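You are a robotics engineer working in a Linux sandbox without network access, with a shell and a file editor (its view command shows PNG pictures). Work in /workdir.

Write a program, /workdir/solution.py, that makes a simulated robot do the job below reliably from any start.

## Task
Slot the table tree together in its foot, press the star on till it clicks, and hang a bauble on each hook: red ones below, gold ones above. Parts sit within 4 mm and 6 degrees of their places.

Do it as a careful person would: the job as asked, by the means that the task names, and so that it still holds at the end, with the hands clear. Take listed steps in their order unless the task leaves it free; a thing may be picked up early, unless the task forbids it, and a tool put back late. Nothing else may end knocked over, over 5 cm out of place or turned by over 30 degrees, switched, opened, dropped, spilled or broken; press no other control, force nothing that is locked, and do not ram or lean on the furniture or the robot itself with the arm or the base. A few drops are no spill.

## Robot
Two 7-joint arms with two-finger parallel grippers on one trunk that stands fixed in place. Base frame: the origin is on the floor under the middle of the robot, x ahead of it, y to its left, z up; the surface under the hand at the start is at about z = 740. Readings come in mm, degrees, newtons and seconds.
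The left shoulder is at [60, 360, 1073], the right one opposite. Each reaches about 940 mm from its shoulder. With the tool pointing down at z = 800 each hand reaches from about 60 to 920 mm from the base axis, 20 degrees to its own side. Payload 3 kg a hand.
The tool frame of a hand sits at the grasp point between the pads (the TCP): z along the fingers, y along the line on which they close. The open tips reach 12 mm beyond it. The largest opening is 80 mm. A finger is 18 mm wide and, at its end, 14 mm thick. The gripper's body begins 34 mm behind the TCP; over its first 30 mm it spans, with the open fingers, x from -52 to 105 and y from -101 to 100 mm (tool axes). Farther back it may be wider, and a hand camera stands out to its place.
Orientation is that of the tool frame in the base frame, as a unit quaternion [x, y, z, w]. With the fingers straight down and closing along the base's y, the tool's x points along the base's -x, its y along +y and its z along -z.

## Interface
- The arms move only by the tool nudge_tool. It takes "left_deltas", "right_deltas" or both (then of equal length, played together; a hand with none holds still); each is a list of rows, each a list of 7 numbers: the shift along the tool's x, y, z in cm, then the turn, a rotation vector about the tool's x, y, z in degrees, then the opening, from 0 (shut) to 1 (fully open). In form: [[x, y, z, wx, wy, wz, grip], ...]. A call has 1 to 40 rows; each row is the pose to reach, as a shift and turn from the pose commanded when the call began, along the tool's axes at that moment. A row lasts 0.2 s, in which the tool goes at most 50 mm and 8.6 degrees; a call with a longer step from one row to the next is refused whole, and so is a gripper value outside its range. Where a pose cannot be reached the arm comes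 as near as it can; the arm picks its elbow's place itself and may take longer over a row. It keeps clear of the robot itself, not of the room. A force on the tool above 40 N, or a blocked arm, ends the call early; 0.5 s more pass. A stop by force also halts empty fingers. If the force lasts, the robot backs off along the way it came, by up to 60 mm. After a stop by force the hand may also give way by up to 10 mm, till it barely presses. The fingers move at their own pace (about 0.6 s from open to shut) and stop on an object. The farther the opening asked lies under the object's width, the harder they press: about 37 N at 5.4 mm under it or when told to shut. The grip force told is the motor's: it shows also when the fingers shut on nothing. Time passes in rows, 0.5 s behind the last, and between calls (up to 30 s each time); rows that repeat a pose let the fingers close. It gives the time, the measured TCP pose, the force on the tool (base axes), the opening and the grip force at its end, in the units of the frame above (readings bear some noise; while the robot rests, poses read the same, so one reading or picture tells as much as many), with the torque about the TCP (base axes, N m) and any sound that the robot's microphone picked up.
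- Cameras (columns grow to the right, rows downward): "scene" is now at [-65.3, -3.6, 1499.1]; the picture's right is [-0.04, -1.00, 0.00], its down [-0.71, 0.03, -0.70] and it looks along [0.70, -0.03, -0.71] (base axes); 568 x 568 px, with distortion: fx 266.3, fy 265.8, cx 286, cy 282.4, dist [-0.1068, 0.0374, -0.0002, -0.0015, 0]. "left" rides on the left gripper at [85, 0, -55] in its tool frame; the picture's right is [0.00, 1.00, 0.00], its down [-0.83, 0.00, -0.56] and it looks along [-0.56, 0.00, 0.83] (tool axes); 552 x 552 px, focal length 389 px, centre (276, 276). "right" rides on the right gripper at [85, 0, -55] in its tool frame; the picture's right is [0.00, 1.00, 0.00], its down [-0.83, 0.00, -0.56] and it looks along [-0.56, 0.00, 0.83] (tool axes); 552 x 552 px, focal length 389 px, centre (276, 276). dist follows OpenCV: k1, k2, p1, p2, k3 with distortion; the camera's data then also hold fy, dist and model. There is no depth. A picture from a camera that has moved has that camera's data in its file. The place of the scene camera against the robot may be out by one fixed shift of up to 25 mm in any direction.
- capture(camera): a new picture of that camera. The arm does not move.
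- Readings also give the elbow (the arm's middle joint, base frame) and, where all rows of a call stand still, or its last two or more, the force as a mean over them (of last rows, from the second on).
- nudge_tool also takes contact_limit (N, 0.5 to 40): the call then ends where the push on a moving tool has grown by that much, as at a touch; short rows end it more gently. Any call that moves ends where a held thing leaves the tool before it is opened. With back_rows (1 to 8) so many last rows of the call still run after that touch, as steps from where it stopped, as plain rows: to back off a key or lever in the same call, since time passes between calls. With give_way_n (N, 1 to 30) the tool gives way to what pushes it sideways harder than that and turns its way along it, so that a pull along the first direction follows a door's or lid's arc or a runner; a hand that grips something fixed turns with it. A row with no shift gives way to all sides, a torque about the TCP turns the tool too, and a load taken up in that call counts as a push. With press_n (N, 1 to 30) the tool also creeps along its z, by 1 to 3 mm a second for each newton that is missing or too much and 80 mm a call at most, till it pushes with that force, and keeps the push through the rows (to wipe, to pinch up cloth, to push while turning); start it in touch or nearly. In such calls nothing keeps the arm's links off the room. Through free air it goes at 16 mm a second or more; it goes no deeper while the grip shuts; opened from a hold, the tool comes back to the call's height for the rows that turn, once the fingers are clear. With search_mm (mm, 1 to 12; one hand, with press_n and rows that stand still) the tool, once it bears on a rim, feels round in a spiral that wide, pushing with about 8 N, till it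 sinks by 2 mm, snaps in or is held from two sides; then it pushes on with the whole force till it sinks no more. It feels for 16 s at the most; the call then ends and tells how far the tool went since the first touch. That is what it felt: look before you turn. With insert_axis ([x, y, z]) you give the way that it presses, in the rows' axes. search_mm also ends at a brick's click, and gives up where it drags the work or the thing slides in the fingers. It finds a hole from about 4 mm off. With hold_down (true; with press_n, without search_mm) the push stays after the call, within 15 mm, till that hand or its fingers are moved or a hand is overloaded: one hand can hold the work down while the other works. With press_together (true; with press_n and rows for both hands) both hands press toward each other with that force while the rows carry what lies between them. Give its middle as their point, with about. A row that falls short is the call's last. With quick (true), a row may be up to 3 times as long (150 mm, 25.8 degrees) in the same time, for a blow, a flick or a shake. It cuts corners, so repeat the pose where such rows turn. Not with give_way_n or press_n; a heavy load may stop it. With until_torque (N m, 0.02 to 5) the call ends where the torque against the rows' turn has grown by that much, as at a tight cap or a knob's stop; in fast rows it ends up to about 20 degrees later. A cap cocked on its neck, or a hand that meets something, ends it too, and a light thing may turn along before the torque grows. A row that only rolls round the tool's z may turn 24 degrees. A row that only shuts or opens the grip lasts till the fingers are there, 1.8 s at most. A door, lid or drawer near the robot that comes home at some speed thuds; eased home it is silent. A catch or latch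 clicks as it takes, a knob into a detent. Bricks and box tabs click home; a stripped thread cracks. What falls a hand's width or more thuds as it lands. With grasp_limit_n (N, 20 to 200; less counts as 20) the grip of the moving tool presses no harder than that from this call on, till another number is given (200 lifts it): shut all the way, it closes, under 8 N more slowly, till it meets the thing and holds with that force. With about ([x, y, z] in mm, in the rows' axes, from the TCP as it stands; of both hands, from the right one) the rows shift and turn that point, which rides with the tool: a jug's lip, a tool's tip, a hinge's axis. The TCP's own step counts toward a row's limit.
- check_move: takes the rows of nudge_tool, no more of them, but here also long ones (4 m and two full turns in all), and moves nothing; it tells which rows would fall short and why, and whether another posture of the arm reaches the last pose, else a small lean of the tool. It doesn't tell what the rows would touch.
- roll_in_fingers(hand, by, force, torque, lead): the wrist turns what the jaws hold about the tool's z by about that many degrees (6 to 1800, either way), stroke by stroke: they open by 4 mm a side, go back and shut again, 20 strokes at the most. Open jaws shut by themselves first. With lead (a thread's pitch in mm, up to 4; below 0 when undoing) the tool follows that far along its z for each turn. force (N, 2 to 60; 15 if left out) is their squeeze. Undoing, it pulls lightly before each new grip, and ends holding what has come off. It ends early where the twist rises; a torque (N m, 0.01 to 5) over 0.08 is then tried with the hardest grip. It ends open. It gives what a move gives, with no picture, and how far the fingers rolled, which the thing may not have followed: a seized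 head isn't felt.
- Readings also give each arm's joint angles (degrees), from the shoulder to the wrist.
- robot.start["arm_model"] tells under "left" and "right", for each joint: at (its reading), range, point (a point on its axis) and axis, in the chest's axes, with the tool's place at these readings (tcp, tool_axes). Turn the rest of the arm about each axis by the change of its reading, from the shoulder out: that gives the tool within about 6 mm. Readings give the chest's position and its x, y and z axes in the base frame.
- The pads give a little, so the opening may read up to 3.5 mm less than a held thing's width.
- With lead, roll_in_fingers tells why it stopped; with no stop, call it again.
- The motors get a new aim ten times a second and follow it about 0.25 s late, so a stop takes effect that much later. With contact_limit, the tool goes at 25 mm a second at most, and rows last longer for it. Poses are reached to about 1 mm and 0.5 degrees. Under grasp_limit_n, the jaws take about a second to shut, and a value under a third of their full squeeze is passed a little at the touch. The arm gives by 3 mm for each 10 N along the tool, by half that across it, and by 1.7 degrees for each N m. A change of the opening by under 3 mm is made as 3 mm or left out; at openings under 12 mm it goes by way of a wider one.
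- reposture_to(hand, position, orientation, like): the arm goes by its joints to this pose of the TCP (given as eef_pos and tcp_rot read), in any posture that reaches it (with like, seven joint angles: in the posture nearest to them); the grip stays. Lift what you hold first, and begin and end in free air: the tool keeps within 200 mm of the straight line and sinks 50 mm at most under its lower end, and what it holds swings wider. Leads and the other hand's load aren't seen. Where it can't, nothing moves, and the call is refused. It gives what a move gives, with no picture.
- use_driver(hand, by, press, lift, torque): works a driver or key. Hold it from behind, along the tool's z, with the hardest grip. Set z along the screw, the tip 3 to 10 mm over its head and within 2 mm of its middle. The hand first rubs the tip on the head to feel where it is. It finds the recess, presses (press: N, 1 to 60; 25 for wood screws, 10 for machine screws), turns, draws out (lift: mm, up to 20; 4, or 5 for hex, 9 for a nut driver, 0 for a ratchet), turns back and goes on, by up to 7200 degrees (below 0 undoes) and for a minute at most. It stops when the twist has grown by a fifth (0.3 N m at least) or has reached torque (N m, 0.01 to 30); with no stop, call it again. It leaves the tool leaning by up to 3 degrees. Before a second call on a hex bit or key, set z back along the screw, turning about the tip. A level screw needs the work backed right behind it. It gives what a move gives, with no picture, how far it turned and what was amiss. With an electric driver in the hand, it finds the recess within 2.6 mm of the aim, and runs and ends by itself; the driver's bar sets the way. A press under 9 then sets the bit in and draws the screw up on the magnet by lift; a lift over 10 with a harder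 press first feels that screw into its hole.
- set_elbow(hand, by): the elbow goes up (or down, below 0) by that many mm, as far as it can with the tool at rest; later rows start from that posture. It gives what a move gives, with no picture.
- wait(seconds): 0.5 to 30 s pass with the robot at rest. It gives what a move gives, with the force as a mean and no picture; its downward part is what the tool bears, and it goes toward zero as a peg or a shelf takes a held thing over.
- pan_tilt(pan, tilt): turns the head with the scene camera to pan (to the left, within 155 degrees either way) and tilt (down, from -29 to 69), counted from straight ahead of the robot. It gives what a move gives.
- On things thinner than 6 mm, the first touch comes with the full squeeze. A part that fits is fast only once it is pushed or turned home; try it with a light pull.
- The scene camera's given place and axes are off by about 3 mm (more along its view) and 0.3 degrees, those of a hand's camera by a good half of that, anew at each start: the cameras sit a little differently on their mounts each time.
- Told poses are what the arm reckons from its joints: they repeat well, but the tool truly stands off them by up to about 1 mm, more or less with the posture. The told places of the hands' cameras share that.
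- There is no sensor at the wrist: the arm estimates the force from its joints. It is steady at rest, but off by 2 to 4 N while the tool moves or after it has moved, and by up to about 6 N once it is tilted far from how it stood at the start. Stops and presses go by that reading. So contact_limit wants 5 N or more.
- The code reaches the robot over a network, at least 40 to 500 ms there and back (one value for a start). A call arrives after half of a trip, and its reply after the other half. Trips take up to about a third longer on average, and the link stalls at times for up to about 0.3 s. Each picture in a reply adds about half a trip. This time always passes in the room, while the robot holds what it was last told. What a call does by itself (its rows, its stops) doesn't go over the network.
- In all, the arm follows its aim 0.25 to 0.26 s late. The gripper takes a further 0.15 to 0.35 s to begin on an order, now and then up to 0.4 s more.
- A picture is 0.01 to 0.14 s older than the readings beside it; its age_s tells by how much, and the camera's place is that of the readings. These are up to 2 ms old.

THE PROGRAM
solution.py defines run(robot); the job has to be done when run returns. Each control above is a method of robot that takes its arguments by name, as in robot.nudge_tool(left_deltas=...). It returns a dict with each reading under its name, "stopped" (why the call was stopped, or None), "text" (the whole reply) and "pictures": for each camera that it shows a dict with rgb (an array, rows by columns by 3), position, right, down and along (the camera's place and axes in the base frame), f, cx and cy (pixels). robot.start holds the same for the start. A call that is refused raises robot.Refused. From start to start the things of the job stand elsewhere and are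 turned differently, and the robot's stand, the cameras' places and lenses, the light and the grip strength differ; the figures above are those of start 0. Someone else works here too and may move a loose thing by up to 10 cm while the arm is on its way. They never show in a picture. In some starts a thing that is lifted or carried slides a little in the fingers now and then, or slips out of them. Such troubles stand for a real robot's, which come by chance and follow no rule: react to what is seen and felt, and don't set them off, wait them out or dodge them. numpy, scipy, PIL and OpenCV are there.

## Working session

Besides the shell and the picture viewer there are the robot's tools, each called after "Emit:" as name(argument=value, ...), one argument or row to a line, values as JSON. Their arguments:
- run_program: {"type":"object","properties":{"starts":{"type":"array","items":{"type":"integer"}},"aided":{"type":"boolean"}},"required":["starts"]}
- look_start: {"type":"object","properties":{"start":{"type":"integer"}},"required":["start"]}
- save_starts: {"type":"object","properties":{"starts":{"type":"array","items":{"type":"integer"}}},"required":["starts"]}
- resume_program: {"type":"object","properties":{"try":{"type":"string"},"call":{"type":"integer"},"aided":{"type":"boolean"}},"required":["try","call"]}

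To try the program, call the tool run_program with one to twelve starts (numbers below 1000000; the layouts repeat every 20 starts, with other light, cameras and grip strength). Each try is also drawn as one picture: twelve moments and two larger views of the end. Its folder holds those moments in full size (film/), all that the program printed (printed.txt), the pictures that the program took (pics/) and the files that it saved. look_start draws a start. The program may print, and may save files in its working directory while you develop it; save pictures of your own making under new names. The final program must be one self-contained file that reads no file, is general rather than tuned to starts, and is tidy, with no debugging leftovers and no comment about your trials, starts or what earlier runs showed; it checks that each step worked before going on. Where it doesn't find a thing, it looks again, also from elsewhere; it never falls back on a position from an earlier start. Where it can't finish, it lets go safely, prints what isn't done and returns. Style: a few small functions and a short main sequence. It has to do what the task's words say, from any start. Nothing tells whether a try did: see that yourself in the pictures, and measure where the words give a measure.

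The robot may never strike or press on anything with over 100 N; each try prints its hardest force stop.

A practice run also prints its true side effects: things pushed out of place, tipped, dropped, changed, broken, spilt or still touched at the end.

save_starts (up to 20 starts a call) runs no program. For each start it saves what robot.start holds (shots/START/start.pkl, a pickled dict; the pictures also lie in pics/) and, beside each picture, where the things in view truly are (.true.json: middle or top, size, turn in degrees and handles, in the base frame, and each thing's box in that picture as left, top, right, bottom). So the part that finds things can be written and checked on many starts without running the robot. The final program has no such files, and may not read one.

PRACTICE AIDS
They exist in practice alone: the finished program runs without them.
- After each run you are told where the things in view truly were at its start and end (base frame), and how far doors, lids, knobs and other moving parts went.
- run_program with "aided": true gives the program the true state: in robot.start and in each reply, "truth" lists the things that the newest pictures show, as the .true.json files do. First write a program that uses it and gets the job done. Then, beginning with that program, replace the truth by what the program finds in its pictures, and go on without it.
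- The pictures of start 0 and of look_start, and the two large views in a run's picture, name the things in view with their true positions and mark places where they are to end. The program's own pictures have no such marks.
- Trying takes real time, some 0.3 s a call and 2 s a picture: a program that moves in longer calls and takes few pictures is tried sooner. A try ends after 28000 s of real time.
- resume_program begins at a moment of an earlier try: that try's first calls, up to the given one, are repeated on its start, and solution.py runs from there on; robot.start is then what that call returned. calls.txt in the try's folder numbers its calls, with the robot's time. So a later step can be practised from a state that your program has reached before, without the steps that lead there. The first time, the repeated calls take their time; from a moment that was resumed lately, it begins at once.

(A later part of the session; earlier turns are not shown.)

Emit:
run_program(
  starts=[7000,7001,7002,7003,7004,7005,7006,7007,7008,7009],
)

```text
start 7000: the program ran to its end; ended at 890 s after 504 calls; force stops 0; side effects: none; picture: runs/132_start7000/film.png
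truly, at the start (base frame, mm): tree foot middle [730.0, -47.0, 750.0], turned -164.0 degrees; four-hook tree half middle [837.0, 201.0, 844.0], turned -131.0 degrees; two-hook tree half middle [791.0, 270.0, 850.0], turned -131.0 degrees; hanging bauble middle [489.0, -112.0, 776.0], turned -122.0 degrees; hanging bauble middle [508.0, -194.0, 776.0], turned -122.0 degrees; hanging bauble middle [457.0, -162.0, 776.0], turned -122.0 degrees; hanging bauble middle [540.0, -143.0, 776.0], turned -122.0 degrees; hanging bauble middle [426.0, -213.0, 776.0], turned -122.0 degrees; hanging bauble middle [477.0, -245.0, 776.0], turned -122.0 degrees; tree star middle [559.0, -226.0, 785.0], turned 148.0 degrees; bauble board middle [508.0, -194.0, 751.0], turned -122.0 degrees
truly, at the end (base frame, mm): tree foot middle [715.0, -34.0, 750.0], turned -164.0 degrees; four-hook tree half middle [715.0, -34.0, 846.0], turned -164.0 degrees; two-hook tree half middle [712.0, -24.0, 852.0], turned 106.0 degrees; hanging bauble middle [644.0, -55.0, 795.0], turned -164.0 degrees; hanging bauble middle [695.0, 38.0, 795.0], turned 106.0 degrees; hanging bauble middle [699.0, 25.0, 855.0], turned 105.0 degrees; hanging bauble middle [657.0, -51.0, 855.0], turned -163.0 degrees; hanging bauble middle [789.0, -13.0, 795.0], turned 16.0 degrees; hanging bauble middle [774.0, -17.0, 855.0], turned 16.0 degrees; tree star middle [715.0, -34.0, 975.0], turned 76.0 degrees; bauble board middle [508.0, -194.0, 751.0], turned -122.0 degrees
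The tree is done.

start 7001: the program ran to its end; ended at 863 s after 518 calls; force stops 0; side effects: none; picture: runs/132_start7001/film.png
truly, at the start (base frame, mm): tree foot middle [702.0, 13.0, 750.0], turned -148.0 degrees; four-hook tree half middle [923.0, 104.0, 844.0], turned -153.0 degrees; two-hook tree half middle [905.0, 185.0, 850.0], turned -153.0 degrees; hanging bauble middle [460.0, -58.0, 776.0], turned -99.0 degrees; hanging bauble middle [510.0, -126.0, 776.0], turned -99.0 degrees; hanging bauble middle [451.0, -117.0, 776.0], turned -99.0 degrees; hanging bauble middle [520.0, -67.0, 776.0], turned -99.0 degrees; hanging bauble middle [442.0, -176.0, 776.0], turned -99.0 degrees; hanging bauble middle [501.0, -185.0, 776.0], turned -99.0 degrees; tree star middle [570.0, -135.0, 785.0], turned 171.0 degrees; bauble board middle [510.0, -126.0, 751.0], turned -99.0 degrees; tree board middle [918.0, 147.0, 748.0], turned -153.0 degrees
truly, at the end (base frame, mm): tree foot middle [702.0, 12.0, 750.0], turned -145.0 degrees; four-hook tree half middle [702.0, 12.0, 846.0], turned -145.0 degrees; two-hook tree half middle [696.0, 21.0, 852.0], turned 124.0 degrees; hanging bauble middle [659.0, 75.0, 795.0], turned 124.0 degrees; hanging bauble middle [640.0, -31.0, 795.0], turned -145.0 degrees; hanging bauble middle [753.0, 47.0, 855.0], turned 35.0 degrees; hanging bauble middle [652.0, -23.0, 855.0], turned -146.0 degrees; hanging bauble middle [765.0, 56.0, 795.0], turned 35.0 degrees; hanging bauble middle [667.0, 62.0, 855.0], turned 124.0 degrees; tree star middle [702.0, 12.0, 975.0], turned 82.0 degrees; bauble board middle [511.0, -126.0, 751.0], turned -99.0 degrees
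The tree is done.

start 7002: the program ran to its end; ended at 1091 s after 611 calls; force stops 0; side effects: none; picture: runs/132_start7002/film.png
truly, at the start (base frame, mm): tree foot middle [706.0, 0.0, 750.0], turned -141.0 degrees; four-hook tree half middle [789.0, 175.0, 844.0], turned -149.0 degrees; two-hook tree half middle [766.0, 254.0, 850.0], turned -149.0 degrees; hanging bauble middle [485.0, -49.0, 776.0], turned -129.0 degrees; hanging bauble middle [493.0, -134.0, 776.0], turned -129.0 degrees; hanging bauble middle [447.0, -96.0, 776.0], turned -129.0 degrees; hanging bauble middle [531.0, -88.0, 776.0], turned -129.0 degrees; hanging bauble middle [408.0, -142.0, 776.0], turned -129.0 degrees; hanging bauble middle [455.0, -180.0, 776.0], turned -129.0 degrees; tree star middle [539.0, -172.0, 785.0], turned 141.0 degrees; bauble board middle [493.0, -134.0, 751.0], turned -129.0 degrees; tree board middle [782.0, 217.0, 748.0], turned -149.0 degrees
truly, at the end (base frame, mm): tree foot middle [703.0, 0.0, 750.0], turned -141.0 degrees; four-hook tree half middle [703.0, 0.0, 846.0], turned -141.0 degrees; two-hook tree half middle [696.0, 8.0, 852.0], turned 129.0 degrees; hanging bauble middle [645.0, -48.0, 795.0], turned -141.0 degrees; hanging bauble middle [655.0, 60.0, 795.0], turned 129.0 degrees; hanging bauble middle [665.0, 48.0, 855.0], turned 129.0 degrees; hanging bauble middle [656.0, -39.0, 855.0], turned 39.0 degrees; hanging bauble middle [762.0, 48.0, 795.0], turned 39.0 degrees; hanging bauble middle [751.0, 39.0, 855.0], turned 40.0 degrees; tree star middle [703.0, -1.0, 975.0], turned 78.0 degrees; bauble board middle [493.0, -133.0, 751.0], turned -129.0 degrees
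The tree is done.

start 7003: the program ran to its end; ended at 842 s after 544 calls; force stops 0; side effects: none; picture: runs/132_start7003/film.png
truly, at the start (base frame, mm): tree foot middle [754.0, 6.0, 750.0], turned -130.0 degrees; four-hook tree half middle [846.0, 214.0, 844.0], turned -116.0 degrees; two-hook tree half middle [784.0, 268.0, 850.0], turned -116.0 degrees; hanging bauble middle [422.0, -43.0, 776.0], turned -119.0 degrees; hanging bauble middle [445.0, -125.0, 776.0], turned -119.0 degrees; hanging bauble middle [393.0, -95.0, 776.0], turned -119.0 degrees; hanging bauble middle [474.0, -73.0, 776.0], turned -119.0 degrees; hanging bauble middle [363.0, -148.0, 776.0], turned -119.0 degrees; hanging bauble middle [415.0, -177.0, 776.0], turned -119.0 degrees; tree star middle [497.0, -154.0, 785.0], turned 151.0 degrees; bauble board middle [445.0, -125.0, 751.0], turned -119.0 degrees; tree board middle [818.0, 246.0, 748.0], turned -116.0 degrees
truly, at the end (base frame, mm): tree foot middle [746.0, 3.0, 750.0], turned -146.0 degrees; four-hook tree half middle [746.0, 3.0, 846.0], turned -146.0 degrees; two-hook tree half middle [741.0, 12.0, 852.0], turned 123.0 degrees; hanging bauble middle [684.0, -39.0, 795.0], turned -145.0 degrees; hanging bauble middle [704.0, 66.0, 796.0], turned 123.0 degrees; hanging bauble middle [713.0, 55.0, 855.0], turned 123.0 degrees; hanging bauble middle [696.0, -31.0, 855.0], turned -146.0 degrees; hanging bauble middle [811.0, 47.0, 795.0], turned 34.0 degrees; hanging bauble middle [797.0, 38.0, 855.0], turned 34.0 degrees; tree star middle [746.0, 3.0, 975.0], turned 60.0 degrees; bauble board middle [445.0, -125.0, 751.0], turned -119.0 degrees
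hang_bauble: the part has slipped from the right hand
The tree is done.

start 7004: the program ran to its end; ended at 768 s after 510 calls; force stops 0; side effects: none; picture: runs/132_start7004/film.png
truly, at the start (base frame, mm): tree foot middle [722.0, 8.0, 750.0], turned -146.0 degrees; four-hook tree half middle [858.0, 118.0, 844.0], turned -167.0 degrees; two-hook tree half middle [861.0, 201.0, 850.0], turned -167.0 degrees; hanging bauble middle [605.0, -95.0, 776.0], turned -154.0 degrees; hanging bauble middle [577.0, -175.0, 776.0], turned -154.0 degrees; hanging bauble middle [551.0, -121.0, 776.0], turned -154.0 degrees; hanging bauble middle [631.0, -149.0, 776.0], turned -154.0 degrees; hanging bauble middle [497.0, -147.0, 776.0], turned -154.0 degrees; hanging bauble middle [523.0, -201.0, 776.0], turned -154.0 degrees; tree star middle [604.0, -229.0, 785.0], turned 116.0 degrees; bauble board middle [577.0, -175.0, 751.0], turned -154.0 degrees; tree board middle [865.0, 161.0, 748.0], turned -167.0 degrees
truly, at the end (base frame, mm): tree foot middle [723.0, 8.0, 750.0], turned -146.0 degrees; four-hook tree half middle [723.0, 8.0, 846.0], turned -145.0 degrees; two-hook tree half middle [718.0, 17.0, 852.0], turned 123.0 degrees; hanging bauble middle [662.0, -35.0, 795.0], turned -145.0 degrees; hanging bauble middle [682.0, 70.0, 795.0], turned 123.0 degrees; hanging bauble middle [690.0, 59.0, 855.0], turned 123.0 degrees; hanging bauble middle [673.0, -27.0, 855.0], turned -145.0 degrees; hanging bauble middle [785.0, 51.0, 795.0], turned 35.0 degrees; hanging bauble middle [774.0, 44.0, 855.0], turned 35.0 degrees; tree star middle [723.0, 8.0, 975.0], turned 78.0 degrees; bauble board middle [577.0, -175.0, 751.0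], turned -154.0 degrees
The tree is done.

start 7005: the program ran to its end; ended at 770 s after 502 calls; force stops 0; side effects: none; picture: runs/132_start7005/film.png
truly, at the start (base frame, mm): tree foot middle [700.0, 18.0, 750.0], turned -148.0 degrees; four-hook tree half middle [871.0, 138.0, 844.0], turned -164.0 degrees; two-hook tree half middle [869.0, 220.0, 850.0], turned -164.0 degrees; hanging bauble middle [501.0, -26.0, 776.0], turned -150.0 degrees; hanging bauble middle [479.0, -108.0, 776.0], turned -150.0 degrees; hanging bauble middle [449.0, -56.0, 776.0], turned -150.0 degrees; hanging bauble middle [531.0, -79.0, 776.0], turned -150.0 degrees; hanging bauble middle [397.0, -86.0, 776.0], turned -150.0 degrees; hanging bauble middle [426.0, -138.0, 776.0], turned -150.0 degrees; tree star middle [508.0, -160.0, 785.0], turned 120.0 degrees; bauble board middle [479.0, -108.0, 751.0], turned -150.0 degrees; tree board middle [875.0, 181.0, 748.0], turned -164.0 degrees
truly, at the end (base frame, mm): tree foot middle [696.0, 19.0, 750.0], turned -139.0 degrees; four-hook tree half middle [696.0, 19.0, 846.0], turned -138.0 degrees; two-hook tree half middle [689.0, 27.0, 852.0], turned 131.0 degrees; hanging bauble middle [639.0, -32.0, 795.0], turned -139.0 degrees; hanging bauble middle [646.0, 77.0, 795.0], turned 131.0 degrees; hanging bauble middle [656.0, 66.0, 855.0], turned 131.0 degrees; hanging bauble middle [648.0, -24.0, 855.0], turned -140.0 degrees; hanging bauble middle [753.0, 71.0, 795.0], turned 42.0 degrees; hanging bauble middle [742.0, 62.0, 855.0], turned 42.0 degrees; tree star middle [696.0, 19.0, 975.0], turned 89.0 degrees; bauble board middle [478.0, -108.0, 751.0], turned -150.0 degrees
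The tree is done.

start 7006: the program ran to its end; ended at 818 s after 533 calls; force stops 0; side effects: none; picture: runs/132_start7006/film.png
truly, at the start (base frame, mm): tree foot middle [709.0, -24.0, 750.0], turned -155.0 degrees; four-hook tree half middle [835.0, 122.0, 844.0], turned -165.0 degrees; two-hook tree half middle [835.0, 205.0, 850.0], turned -165.0 degrees; hanging bauble middle [515.0, -54.0, 776.0], turned -120.0 degrees; hanging bauble middle [538.0, -136.0, 776.0], turned -120.0 degrees; hanging bauble middle [486.0, -107.0, 776.0], turned -120.0 degrees; hanging bauble middle [567.0, -84.0, 776.0], turned -120.0 degrees; hanging bauble middle [456.0, -159.0, 776.0], turned -120.0 degrees; hanging bauble middle [508.0, -188.0, 776.0], turned -120.0 degrees; tree star middle [590.0, -166.0, 785.0], turned 150.0 degrees; bauble board middle [538.0, -136.0, 751.0], turned -120.0 degrees; tree board middle [840.0, 165.0, 748.0], turned -165.0 degrees
truly, at the end (base frame, mm): tree foot middle [710.0, -26.0, 750.0], turned -148.0 degrees; four-hook tree half middle [710.0, -26.0, 846.0], turned -148.0 degrees; two-hook tree half middle [704.0, -17.0, 852.0], turned 121.0 degrees; hanging bauble middle [647.0, -66.0, 795.0], turned -148.0 degrees; hanging bauble middle [671.0, 39.0, 795.0], turned 121.0 degrees; hanging bauble middle [678.0, 26.0, 855.0], turned 121.0 degrees; hanging bauble middle [658.0, -59.0, 855.0], turned -146.0 degrees; hanging bauble middle [774.0, 14.0, 795.0], turned 33.0 degrees; hanging bauble middle [764.0, 8.0, 855.0], turned 32.0 degrees; tree star middle [710.0, -26.0, 975.0], turned 84.0 degrees; bauble board middle [538.0, -136.0, 751.0], turned -120.0 degrees
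The tree is done.

start 7007: the program ran to its end; ended at 950 s after 541 calls; force stops 0; side effects: none; picture: runs/132_start7007/film.png
truly, at the start (base frame, mm): tree foot middle [677.0, 4.0, 750.0], turned -114.0 degrees; four-hook tree half middle [930.0, 73.0, 844.0], turned -146.0 degrees; two-hook tree half middle [904.0, 152.0, 850.0], turned -146.0 degrees; hanging bauble middle [525.0, -77.0, 776.0], turned -118.0 degrees; hanging bauble middle [549.0, -158.0, 776.0], turned -118.0 degrees; hanging bauble middle [496.0, -130.0, 776.0], turned -118.0 degrees; hanging bauble middle [577.0, -105.0, 776.0], turned -118.0 degrees; hanging bauble middle [468.0, -182.0, 776.0], turned -118.0 degrees; hanging bauble middle [521.0, -211.0, 776.0], turned -118.0 degrees; tree star middle [602.0, -187.0, 785.0], turned 152.0 degrees; bauble board middle [549.0, -158.0, 751.0], turned -118.0 degrees
truly, at the end (base frame, mm): tree foot middle [676.0, 3.0, 750.0], turned -115.0 degrees; four-hook tree half middle [676.0, 3.0, 846.0], turned -116.0 degrees; two-hook tree half middle [667.0, 8.0, 852.0], turned 155.0 degrees; hanging bauble middle [644.0, -63.0, 795.0], turned -116.0 degrees; hanging bauble middle [609.0, 34.0, 795.0], turned 155.0 degrees; hanging bauble middle [620.0, 29.0, 855.0], turned 155.0 degrees; hanging bauble middle [650.0, -50.0, 855.0], turned -114.0 degrees; hanging bauble middle [709.0, 70.0, 795.0], turned 64.0 degrees; hanging bauble middle [703.0, 58.0, 855.0], turned 64.0 degrees; tree star middle [676.0, 3.0, 975.0], turned 79.0 degrees; bauble board middle [550.0, -158.0, 751.0], turned -118.0 degrees
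The tree is done.

start 7008: the program ran to its end; ended at 888 s after 517 calls; force stops 0; side effects: none; picture: runs/132_start7008/film.png
truly, at the start (base frame, mm): tree foot middle [713.0, -28.0, 750.0], turned -129.0 degrees; four-hook tree half middle [886.0, 95.0, 844.0], turned -146.0 degrees; two-hook tree half middle [859.0, 173.0, 850.0], turned -146.0 degrees; hanging bauble middle [422.0, -13.0, 776.0], turned -133.0 degrees; hanging bauble middle [426.0, -98.0, 776.0], turned -133.0 degrees; hanging bauble middle [382.0, -57.0, 776.0], turned -133.0 degrees; hanging bauble middle [466.0, -54.0, 776.0], turned -133.0 degrees; hanging bauble middle [341.0, -101.0, 776.0], turned -133.0 degrees; hanging bauble middle [385.0, -142.0, 776.0], turned -133.0 degrees; tree star middle [470.0, -138.0, 785.0], turned 137.0 degrees; bauble board middle [426.0, -98.0, 751.0], turned -133.0 degrees
truly, at the end (base frame, mm): tree foot middle [711.0, -28.0, 750.0], turned -142.0 degrees; four-hook tree half middle [712.0, -28.0, 846.0], turned -142.0 degrees; two-hook tree half middle [705.0, -20.0, 852.0], turned 127.0 degrees; hanging bauble middle [652.0, -75.0, 795.0], turned -141.0 degrees; hanging bauble middle [667.0, 32.0, 795.0], turned 127.0 degrees; hanging bauble middle [675.0, 21.0, 855.0], turned 127.0 degrees; hanging bauble middle [664.0, -66.0, 855.0], turned -142.0 degrees; hanging bauble middle [770.0, 18.0, 795.0], turned 38.0 degrees; hanging bauble middle [760.0, 10.0, 855.0], turned 38.0 degrees; tree star middle [712.0, -28.0, 975.0], turned 62.0 degrees; bauble board middle [426.0, -98.0, 751.0], turned -133.0 degrees
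The tree is done.

start 7009: the program ran to its end; ended at 815 s after 534 calls; force stops 0; side effects: none; picture: runs/132_start7009/film.png
truly, at the start (base frame, mm): tree foot middle [733.0, 24.0, 750.0], turned -152.0 degrees; four-hook tree half middle [926.0, 101.0, 844.0], turned -127.0 degrees; two-hook tree half middle [875.0, 166.0, 850.0], turned -127.0 degrees; hanging bauble middle [506.0, -48.0, 776.0], turned -141.0 degrees; hanging bauble middle [497.0, -133.0, 776.0], turned -141.0 degrees; hanging bauble middle [459.0, -86.0, 776.0], turned -141.0 degrees; hanging bauble middle [544.0, -95.0, 776.0], turned -141.0 degrees; hanging bauble middle [412.0, -123.0, 776.0], turned -141.0 degrees; hanging bauble middle [450.0, -170.0, 776.0], turned -141.0 degrees; tree star middle [534.0, -180.0, 785.0], turned 129.0 degrees; bauble board middle [497.0, -133.0, 751.0], turned -141.0 degrees
truly, at the end (base frame, mm): tree foot middle [731.0, 25.0, 750.0], turned -161.0 degrees; four-hook tree half middle [731.0, 25.0, 846.0], turned -161.0 degrees; two-hook tree half middle [728.0, 35.0, 852.0], turned 108.0 degrees; hanging bauble middle [660.0, 0.0, 795.0], turned -161.0 degrees; hanging bauble middle [708.0, 96.0, 795.0], turned 108.0 degrees; hanging bauble middle [712.0, 83.0, 855.0], turned 108.0 degrees; hanging bauble middle [674.0, 5.0, 855.0], turned -161.0 degrees; hanging bauble middle [803.0, 49.0, 795.0], turned 21.0 degrees; hanging bauble middle [790.0, 45.0, 855.0], turned 19.0 degrees; tree star middle [731.0, 25.0, 975.0], turned 70.0 degrees; bauble board middle [496.0, -132.0, 751.0], turned -141.0 degrees
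The tree is done.
```

Emit:
run_program(
  starts=[7010,7011,7012,7013,7014,7015,7016,7017,7018,7019],
)

```text
start 7010: the program ran to its end; ended at 764 s after 514 calls; force stops 0; side effects: none; picture: runs/133_start7010/film.png
truly, at the start (base frame, mm): tree foot middle [728.0, -25.0, 750.0], turned -120.0 degrees; four-hook tree half middle [843.0, 180.0, 844.0], turned -138.0 degrees; two-hook tree half middle [806.0, 254.0, 850.0], turned -138.0 degrees; hanging bauble middle [451.0, -23.0, 776.0], turned -142.0 degrees; hanging bauble middle [440.0, -107.0, 776.0], turned -142.0 degrees; hanging bauble middle [403.0, -59.0, 776.0], turned -142.0 degrees; hanging bauble middle [488.0, -70.0, 776.0], turned -142.0 degrees; hanging bauble middle [356.0, -96.0, 776.0], turned -142.0 degrees; hanging bauble middle [392.0, -143.0, 776.0], turned -142.0 degrees; tree star middle [477.0, -154.0, 785.0], turned 128.0 degrees; bauble board middle [440.0, -107.0, 751.0], turned -142.0 degrees; tree board middle [829.0, 220.0, 748.0], turned -138.0 degrees
truly, at the end (base frame, mm): tree foot middle [727.0, -26.0, 750.0], turned -122.0 degrees; four-hook tree half middle [727.0, -26.0, 846.0], turned -122.0 degrees; two-hook tree half middle [717.0, -20.0, 852.0], turned 148.0 degrees; hanging bauble middle [686.0, -90.0, 795.0], turned -122.0 degrees; hanging bauble middle [661.0, 15.0, 795.0], turned 148.0 degrees; hanging bauble middle [673.0, 7.0, 855.0], turned 148.0 degrees; hanging bauble middle [693.0, -79.0, 855.0], turned -122.0 degrees; hanging bauble middle [768.0, 40.0, 795.0], turned 58.0 degrees; hanging bauble middle [761.0, 29.0, 855.0], turned 58.0 degrees; tree star middle [726.0, -26.0, 975.0], turned 76.0 degrees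; bauble board middle [440.0, -106.0, 751.0], turned -142.0 degrees
The tree is done.

start 7011: the program ran to its end; ended at 896 s after 549 calls; force stops 0; side effects: none; picture: runs/133_start7011/film.png
truly, at the start (base frame, mm): tree foot middle [728.0, -4.0, 750.0], turned -158.0 degrees; four-hook tree half middle [944.0, 93.0, 844.0], turned -105.0 degrees; two-hook tree half middle [872.0, 134.0, 850.0], turned -105.0 degrees; hanging bauble middle [528.0, -88.0, 776.0], turned -134.0 degrees; hanging bauble middle [530.0, -173.0, 776.0], turned -134.0 degrees; hanging bauble middle [487.0, -131.0, 776.0], turned -134.0 degrees; hanging bauble middle [572.0, -129.0, 776.0], turned -134.0 degrees; hanging bauble middle [446.0, -175.0, 776.0], turned -134.0 degrees; hanging bauble middle [489.0, -216.0, 776.0], turned -134.0 degrees; tree star middle [574.0, -214.0, 785.0], turned 136.0 degrees; bauble board middle [530.0, -173.0, 751.0], turned -134.0 degrees
truly, at the end (base frame, mm): tree foot middle [727.0, -4.0, 750.0], turned -156.0 degrees; four-hook tree half middle [727.0, -4.0, 846.0], turned -155.0 degrees; two-hook tree half middle [723.0, 6.0, 852.0], turned 113.0 degrees; hanging bauble middle [659.0, -35.0, 795.0], turned -155.0 degrees; hanging bauble middle [697.0, 65.0, 795.0], turned 113.0 degrees; hanging bauble middle [702.0, 52.0, 855.0], turned 113.0 degrees; hanging bauble middle [672.0, -30.0, 855.0], turned -155.0 degrees; hanging bauble middle [796.0, 28.0, 795.0], turned 25.0 degrees; hanging bauble middle [783.0, 21.0, 855.0], turned 25.0 degrees; tree star middle [727.0, -4.0, 975.0], turned 79.0 degrees; bauble board middle [530.0, -173.0, 751.0], turned -134.0 degrees
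The tree is done.

start 7012: the program ran to its end; ended at 832 s after 558 calls; force stops 0; side effects: none; picture: runs/133_start7012/film.png
truly, at the start (base frame, mm): tree foot middle [701.0, -38.0, 750.0], turned -162.0 degrees; four-hook tree half middle [861.0, 140.0, 844.0], turned -111.0 degrees; two-hook tree half middle [794.0, 189.0, 850.0], turned -111.0 degrees; hanging bauble middle [474.0, 2.0, 776.0], turned -134.0 degrees; hanging bauble middle [475.0, -83.0, 776.0], turned -134.0 degrees; hanging bauble middle [432.0, -41.0, 776.0], turned -134.0 degrees; hanging bauble middle [517.0, -40.0, 776.0], turned -134.0 degrees; hanging bauble middle [390.0, -84.0, 776.0], turned -134.0 degrees; hanging bauble middle [433.0, -126.0, 776.0], turned -134.0 degrees; tree star middle [518.0, -125.0, 785.0], turned 136.0 degrees; bauble board middle [475.0, -83.0, 751.0], turned -134.0 degrees; tree board middle [829.0, 169.0, 748.0], turned -111.0 degrees
truly, at the end (base frame, mm): tree foot middle [703.0, -30.0, 750.0], turned -162.0 degrees; four-hook tree half middle [703.0, -30.0, 846.0], turned -162.0 degrees; two-hook tree half middle [700.0, -20.0, 852.0], turned 107.0 degrees; hanging bauble middle [633.0, -52.0, 795.0], turned -162.0 degrees; hanging bauble middle [681.0, 42.0, 795.0], turned 107.0 degrees; hanging bauble middle [685.0, 27.0, 855.0], turned 107.0 degrees; hanging bauble middle [645.0, -48.0, 855.0], turned -163.0 degrees; hanging bauble middle [775.0, -7.0, 795.0], turned 18.0 degrees; hanging bauble middle [763.0, -11.0, 855.0], turned 19.0 degrees; tree star middle [703.0, -30.0, 975.0], turned 74.0 degrees; bauble board middle [475.0, -83.0, 751.0], turned -134.0 degrees
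The tree is done.

start 7013: the program ran to its end; ended at 738 s after 529 calls; force stops 0; side effects: none; picture: runs/133_start7013/film.png
truly, at the start (base frame, mm): tree foot middle [679.0, -4.0, 750.0], turned -113.0 degrees; four-hook tree half middle [840.0, 128.0, 844.0], turned -161.0 degrees; two-hook tree half middle [834.0, 210.0, 850.0], turned -161.0 degrees; hanging bauble middle [484.0, -47.0, 776.0], turned -115.0 degrees; hanging bauble middle [512.0, -127.0, 776.0], turned -115.0 degrees; hanging bauble middle [458.0, -102.0, 776.0], turned -115.0 degrees; hanging bauble middle [538.0, -73.0, 776.0], turned -115.0 degrees; hanging bauble middle [432.0, -156.0, 776.0], turned -115.0 degrees; hanging bauble middle [487.0, -182.0, 776.0], turned -115.0 degrees; tree star middle [567.0, -153.0, 785.0], turned 155.0 degrees; bauble board middle [512.0, -127.0, 751.0], turned -115.0 degrees
truly, at the end (base frame, mm): tree foot middle [675.0, -9.0, 750.0], turned -114.0 degrees; four-hook tree half middle [675.0, -8.0, 846.0], turned -114.0 degrees; two-hook tree half middle [665.0, -4.0, 852.0], turned 156.0 degrees; hanging bauble middle [643.0, -79.0, 795.0], turned -114.0 degrees; hanging bauble middle [605.0, 22.0, 795.0], turned 156.0 degrees; hanging bauble middle [619.0, 16.0, 855.0], turned 156.0 degrees; hanging bauble middle [649.0, -65.0, 855.0], turned -114.0 degrees; hanging bauble middle [706.0, 60.0, 795.0], turned 66.0 degrees; hanging bauble middle [700.0, 48.0, 855.0], turned 66.0 degrees; tree star middle [675.0, -9.0, 975.0], turned 79.0 degrees; bauble board middle [514.0, -128.0, 751.0], turned -115.0 degrees
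The tree is done.

start 7014: the program ran to its end; ended at 1059 s after 681 calls; force stops 0; side effects: none; picture: runs/133_start7014/film.png
truly, at the start (base frame, mm): tree foot middle [723.0, -13.0, 750.0], turned -137.0 degrees; four-hook tree half middle [851.0, 167.0, 844.0], turned -100.0 degrees; two-hook tree half middle [776.0, 202.0, 850.0], turned -100.0 degrees; hanging bauble middle [553.0, -22.0, 776.0], turned -145.0 degrees; hanging bauble middle [538.0, -106.0, 776.0], turned -145.0 degrees; hanging bauble middle [504.0, -57.0, 776.0], turned -145.0 degrees; hanging bauble middle [587.0, -71.0, 776.0], turned -145.0 degrees; hanging bauble middle [455.0, -92.0, 776.0], turned -145.0 degrees; hanging bauble middle [489.0, -141.0, 776.0], turned -145.0 degrees; tree star middle [573.0, -155.0, 785.0], turned 125.0 degrees; bauble board middle [538.0, -106.0, 751.0], turned -145.0 degrees; tree board middle [815.0, 190.0, 748.0], turned -100.0 degrees
truly, at the end (base frame, mm): tree foot middle [732.0, -17.0, 750.0], turned -138.0 degrees; four-hook tree half middle [732.0, -17.0, 846.0], turned -138.0 degrees; two-hook tree half middle [725.0, -9.0, 852.0], turned 133.0 degrees; hanging bauble middle [677.0, -67.0, 795.0], turned -138.0 degrees; hanging bauble middle [682.0, 37.0, 795.0], turned 133.0 degrees; hanging bauble middle [689.0, 29.0, 855.0], turned 133.0 degrees; hanging bauble middle [686.0, -58.0, 855.0], turned -138.0 degrees; hanging bauble middle [789.0, 34.0, 795.0], turned 42.0 degrees; hanging bauble middle [778.0, 24.0, 855.0], turned 42.0 degrees; tree star middle [732.0, -17.0, 975.0], turned 77.0 degrees; bauble board middle [537.0, -106.0, 751.0], turned -145.0 degrees
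The tree is done.

start 7015: the program ran to its end; ended at 970 s after 563 calls; force stops 0; side effects: none; picture: runs/133_start7015/film.png
truly, at the start (base frame, mm): tree foot middle [741.0, 5.0, 750.0], turned -133.0 degrees; four-hook tree half middle [865.0, 196.0, 844.0], turned -105.0 degrees; two-hook tree half middle [793.0, 238.0, 850.0], turned -105.0 degrees; hanging bauble middle [565.0, -89.0, 776.0], turned -172.0 degrees; hanging bauble middle [514.0, -157.0, 776.0], turned -172.0 degrees; hanging bauble middle [506.0, -98.0, 776.0], turned -172.0 degrees; hanging bauble middle [574.0, -148.0, 776.0], turned -172.0 degrees; hanging bauble middle [446.0, -107.0, 776.0], turned -172.0 degrees; hanging bauble middle [455.0, -166.0, 776.0], turned -172.0 degrees; tree star middle [523.0, -217.0, 785.0], turned 98.0 degrees; bauble board middle [514.0, -157.0, 751.0], turned -172.0 degrees; tree board middle [831.0, 222.0, 748.0], turned -105.0 degrees
truly, at the end (base frame, mm): tree foot middle [736.0, 3.0, 750.0], turned -147.0 degrees; four-hook tree half middle [736.0, 3.0, 846.0], turned -146.0 degrees; two-hook tree half middle [730.0, 12.0, 852.0], turned 123.0 degrees; hanging bauble middle [673.0, -39.0, 795.0], turned -146.0 degrees; hanging bauble middle [696.0, 66.0, 795.0], turned 123.0 degrees; hanging bauble middle [702.0, 55.0, 855.0], turned 123.0 degrees; hanging bauble middle [684.0, -31.0, 855.0], turned -146.0 degrees; hanging bauble middle [801.0, 47.0, 795.0], turned 34.0 degrees; hanging bauble middle [790.0, 39.0, 855.0], turned 34.0 degrees; tree star middle [736.0, 3.0, 975.0], turned 63.0 degrees; bauble board middle [515.0, -156.0, 751.0], turned -171.0 degrees
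The tree is done.

start 7016: the program ran to its end; ended at 815 s after 528 calls; force stops 0; side effects: none; picture: runs/133_start7016/film.png
truly, at the start (base frame, mm): tree foot middle [673.0, 7.0, 750.0], turned -137.0 degrees; four-hook tree half middle [903.0, 86.0, 844.0], turned -115.0 degrees; two-hook tree half middle [840.0, 140.0, 850.0], turned -115.0 degrees; hanging bauble middle [584.0, -61.0, 776.0], turned -149.0 degrees; hanging bauble middle [563.0, -143.0, 776.0], turned -149.0 degrees; hanging bauble middle [532.0, -92.0, 776.0], turned -149.0 degrees; hanging bauble middle [615.0, -113.0, 776.0], turned -149.0 degrees; hanging bauble middle [481.0, -123.0, 776.0], turned -149.0 degrees; hanging bauble middle [512.0, -174.0, 776.0], turned -149.0 degrees; tree star middle [594.0, -195.0, 785.0], turned 121.0 degrees; bauble board middle [563.0, -143.0, 751.0], turned -149.0 degrees; tree board middle [874.0, 118.0, 748.0], turned -115.0 degrees
truly, at the end (base frame, mm): tree foot middle [675.0, 5.0, 750.0], turned -139.0 degrees; four-hook tree half middle [675.0, 5.0, 846.0], turned -139.0 degrees; two-hook tree half middle [668.0, 14.0, 852.0], turned 130.0 degrees; hanging bauble middle [619.0, -44.0, 795.0], turned -139.0 degrees; hanging bauble middle [626.0, 62.0, 795.0], turned 130.0 degrees; hanging bauble middle [635.0, 53.0, 855.0], turned 130.0 degrees; hanging bauble middle [629.0, -35.0, 855.0], turned -139.0 degrees; hanging bauble middle [731.0, 55.0, 795.0], turned 41.0 degrees; hanging bauble middle [720.0, 45.0, 855.0], turned 41.0 degrees; tree star middle [674.0, 5.0, 975.0], turned 79.0 degrees; bauble board middle [563.0, -143.0, 751.0], turned -149.0 degrees
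The tree is done.

start 7017: the program ran to its end; ended at 742 s after 515 calls; force stops 0; side effects: none; picture: runs/133_start7017/film.png
truly, at the start (base frame, mm): tree foot middle [719.0, -28.0, 750.0], turned -116.0 degrees; four-hook tree half middle [836.0, 115.0, 844.0], turned -135.0 degrees; two-hook tree half middle [794.0, 187.0, 850.0], turned -135.0 degrees; hanging bauble middle [564.0, -138.0, 776.0], turned -149.0 degrees; hanging bauble middle [544.0, -221.0, 776.0], turned -149.0 degrees; hanging bauble middle [513.0, -169.0, 776.0], turned -149.0 degrees; hanging bauble middle [595.0, -190.0, 776.0], turned -149.0 degrees; hanging bauble middle [461.0, -200.0, 776.0], turned -149.0 degrees; hanging bauble middle [492.0, -252.0, 776.0], turned -149.0 degrees; tree star middle [575.0, -272.0, 785.0], turned 121.0 degrees; bauble board middle [544.0, -221.0, 751.0], turned -149.0 degrees; tree board middle [819.0, 155.0, 748.0], turned -135.0 degrees
truly, at the end (base frame, mm): tree foot middle [723.0, -27.0, 750.0], turned -118.0 degrees; four-hook tree half middle [722.0, -27.0, 846.0], turned -118.0 degrees; two-hook tree half middle [713.0, -22.0, 852.0], turned 153.0 degrees; hanging bauble middle [687.0, -92.0, 795.0], turned -118.0 degrees; hanging bauble middle [655.0, 8.0, 795.0], turned 153.0 degrees; hanging bauble middle [667.0, 2.0, 855.0], turned 153.0 degrees; hanging bauble middle [694.0, -80.0, 855.0], turned -118.0 degrees; hanging bauble middle [758.0, 40.0, 795.0], turned 62.0 degrees; hanging bauble middle [751.0, 27.0, 855.0], turned 62.0 degrees; tree star middle [722.0, -26.0, 975.0], turned 75.0 degrees; bauble board middle [544.0, -221.0, 751.0], turned -149.0 degrees
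The tree is done.

start 7018: the program ran to its end; ended at 991 s after 582 calls; force stops 0; side effects: none; picture: runs/133_start7018/film.png
truly, at the start (base frame, mm): tree foot middle [677.0, 27.0, 750.0], turned -146.0 degrees; four-hook tree half middle [910.0, 84.0, 844.0], turned -115.0 degrees; two-hook tree half middle [846.0, 137.0, 850.0], turned -115.0 degrees; hanging bauble middle [516.0, -98.0, 776.0], turned -145.0 degrees; hanging bauble middle [502.0, -182.0, 776.0], turned -145.0 degrees; hanging bauble middle [467.0, -133.0, 776.0], turned -145.0 degrees; hanging bauble middle [551.0, -147.0, 776.0], turned -145.0 degrees; hanging bauble middle [418.0, -168.0, 776.0], turned -145.0 degrees; hanging bauble middle [453.0, -217.0, 776.0], turned -145.0 degrees; tree star middle [537.0, -231.0, 785.0], turned 125.0 degrees; bauble board middle [502.0, -182.0, 751.0], turned -145.0 degrees; tree board middle [880.0, 115.0, 748.0], turned -115.0 degrees
truly, at the end (base frame, mm): tree foot middle [677.0, 27.0, 750.0], turned -143.0 degrees; four-hook tree half middle [677.0, 27.0, 846.0], turned -143.0 degrees; two-hook tree half middle [671.0, 36.0, 852.0], turned 126.0 degrees; hanging bauble middle [617.0, -19.0, 795.0], turned -140.0 degrees; hanging bauble middle [633.0, 88.0, 795.0], turned 126.0 degrees; hanging bauble middle [640.0, 78.0, 855.0], turned 126.0 degrees; hanging bauble middle [627.0, -11.0, 855.0], turned -140.0 degrees; hanging bauble middle [738.0, 74.0, 795.0], turned 38.0 degrees; hanging bauble middle [726.0, 65.0, 855.0], turned 37.0 degrees; tree star middle [677.0, 27.0, 975.0], turned 84.0 degrees; bauble board middle [502.0, -182.0, 751.0], turned -145.0 degrees
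hang_bauble: something is in the way of the hand
The tree is done.

start 7019: the program ran to its end; ended at 954 s after 491 calls; force stops 0; side effects: none; picture: runs/133_start7019/film.png
truly, at the start (base frame, mm): tree foot middle [731.0, 2.0, 750.0], turned -169.0 degrees; four-hook tree half middle [848.0, 162.0, 844.0], turned -125.0 degrees; two-hook tree half middle [794.0, 225.0, 850.0], turned -125.0 degrees; hanging bauble middle [545.0, -33.0, 776.0], turned -133.0 degrees; hanging bauble middle [548.0, -118.0, 776.0], turned -133.0 degrees; hanging bauble middle [504.0, -77.0, 776.0], turned -133.0 degrees; hanging bauble middle [589.0, -74.0, 776.0], turned -133.0 degrees; hanging bauble middle [463.0, -120.0, 776.0], turned -133.0 degrees; hanging bauble middle [507.0, -161.0, 776.0], turned -133.0 degrees; tree star middle [592.0, -159.0, 785.0], turned 137.0 degrees; tree board middle [824.0, 198.0, 748.0], turned -125.0 degrees; bauble board middle [548.0, -118.0, 751.0], turned -133.0 degrees
truly, at the end (base frame, mm): tree foot middle [730.0, 2.0, 750.0], turned -170.0 degrees; four-hook tree half middle [730.0, 2.0, 846.0], turned -169.0 degrees; two-hook tree half middle [728.0, 13.0, 852.0], turned 100.0 degrees; hanging bauble middle [655.0, -13.0, 795.0], turned -168.0 degrees; hanging bauble middle [715.0, 78.0, 796.0], turned 100.0 degrees; hanging bauble middle [718.0, 64.0, 856.0], turned 100.0 degrees; hanging bauble middle [670.0, -9.0, 855.0], turned -169.0 degrees; hanging bauble middle [806.0, 18.0, 795.0], turned 12.0 degrees; hanging bauble middle [792.0, 15.0, 855.0], turned 11.0 degrees; tree star middle [730.0, 2.0, 975.0], turned 77.0 degrees; bauble board middle [548.0, -118.0, 751.0], turned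 -133.0 degrees
The tree is done.
```

View /workdir/runs/132_start7003/film.png

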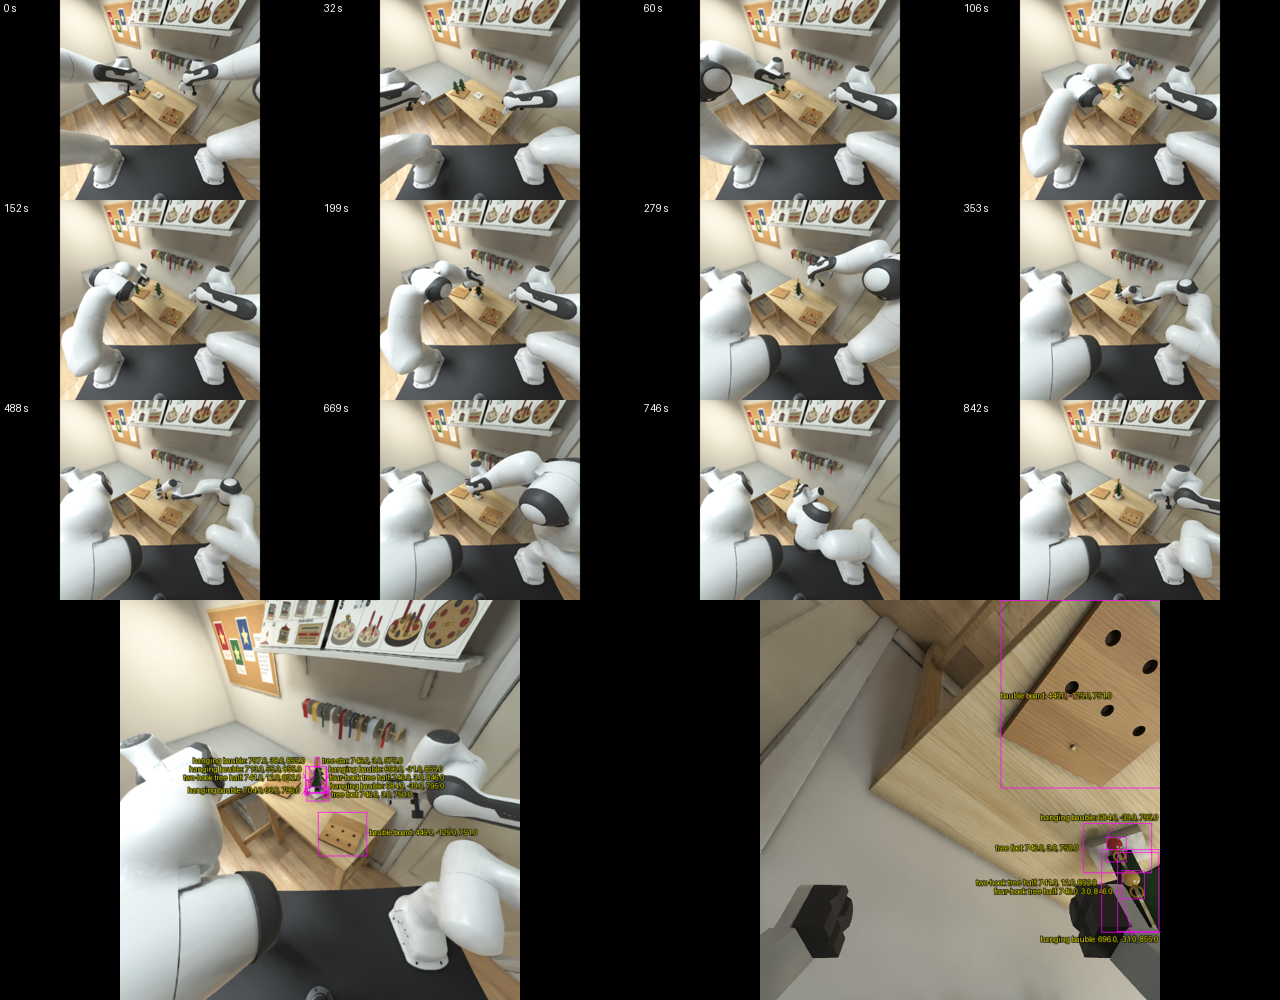

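```bash
cd /workdir && cmp solution.py runs/133_start7019/solution.py && cmp solution.py final_candidate7.py && echo same; grep -cE "open\(|truth|pickle|imwrite" solution.py
```

```text
same
0
```

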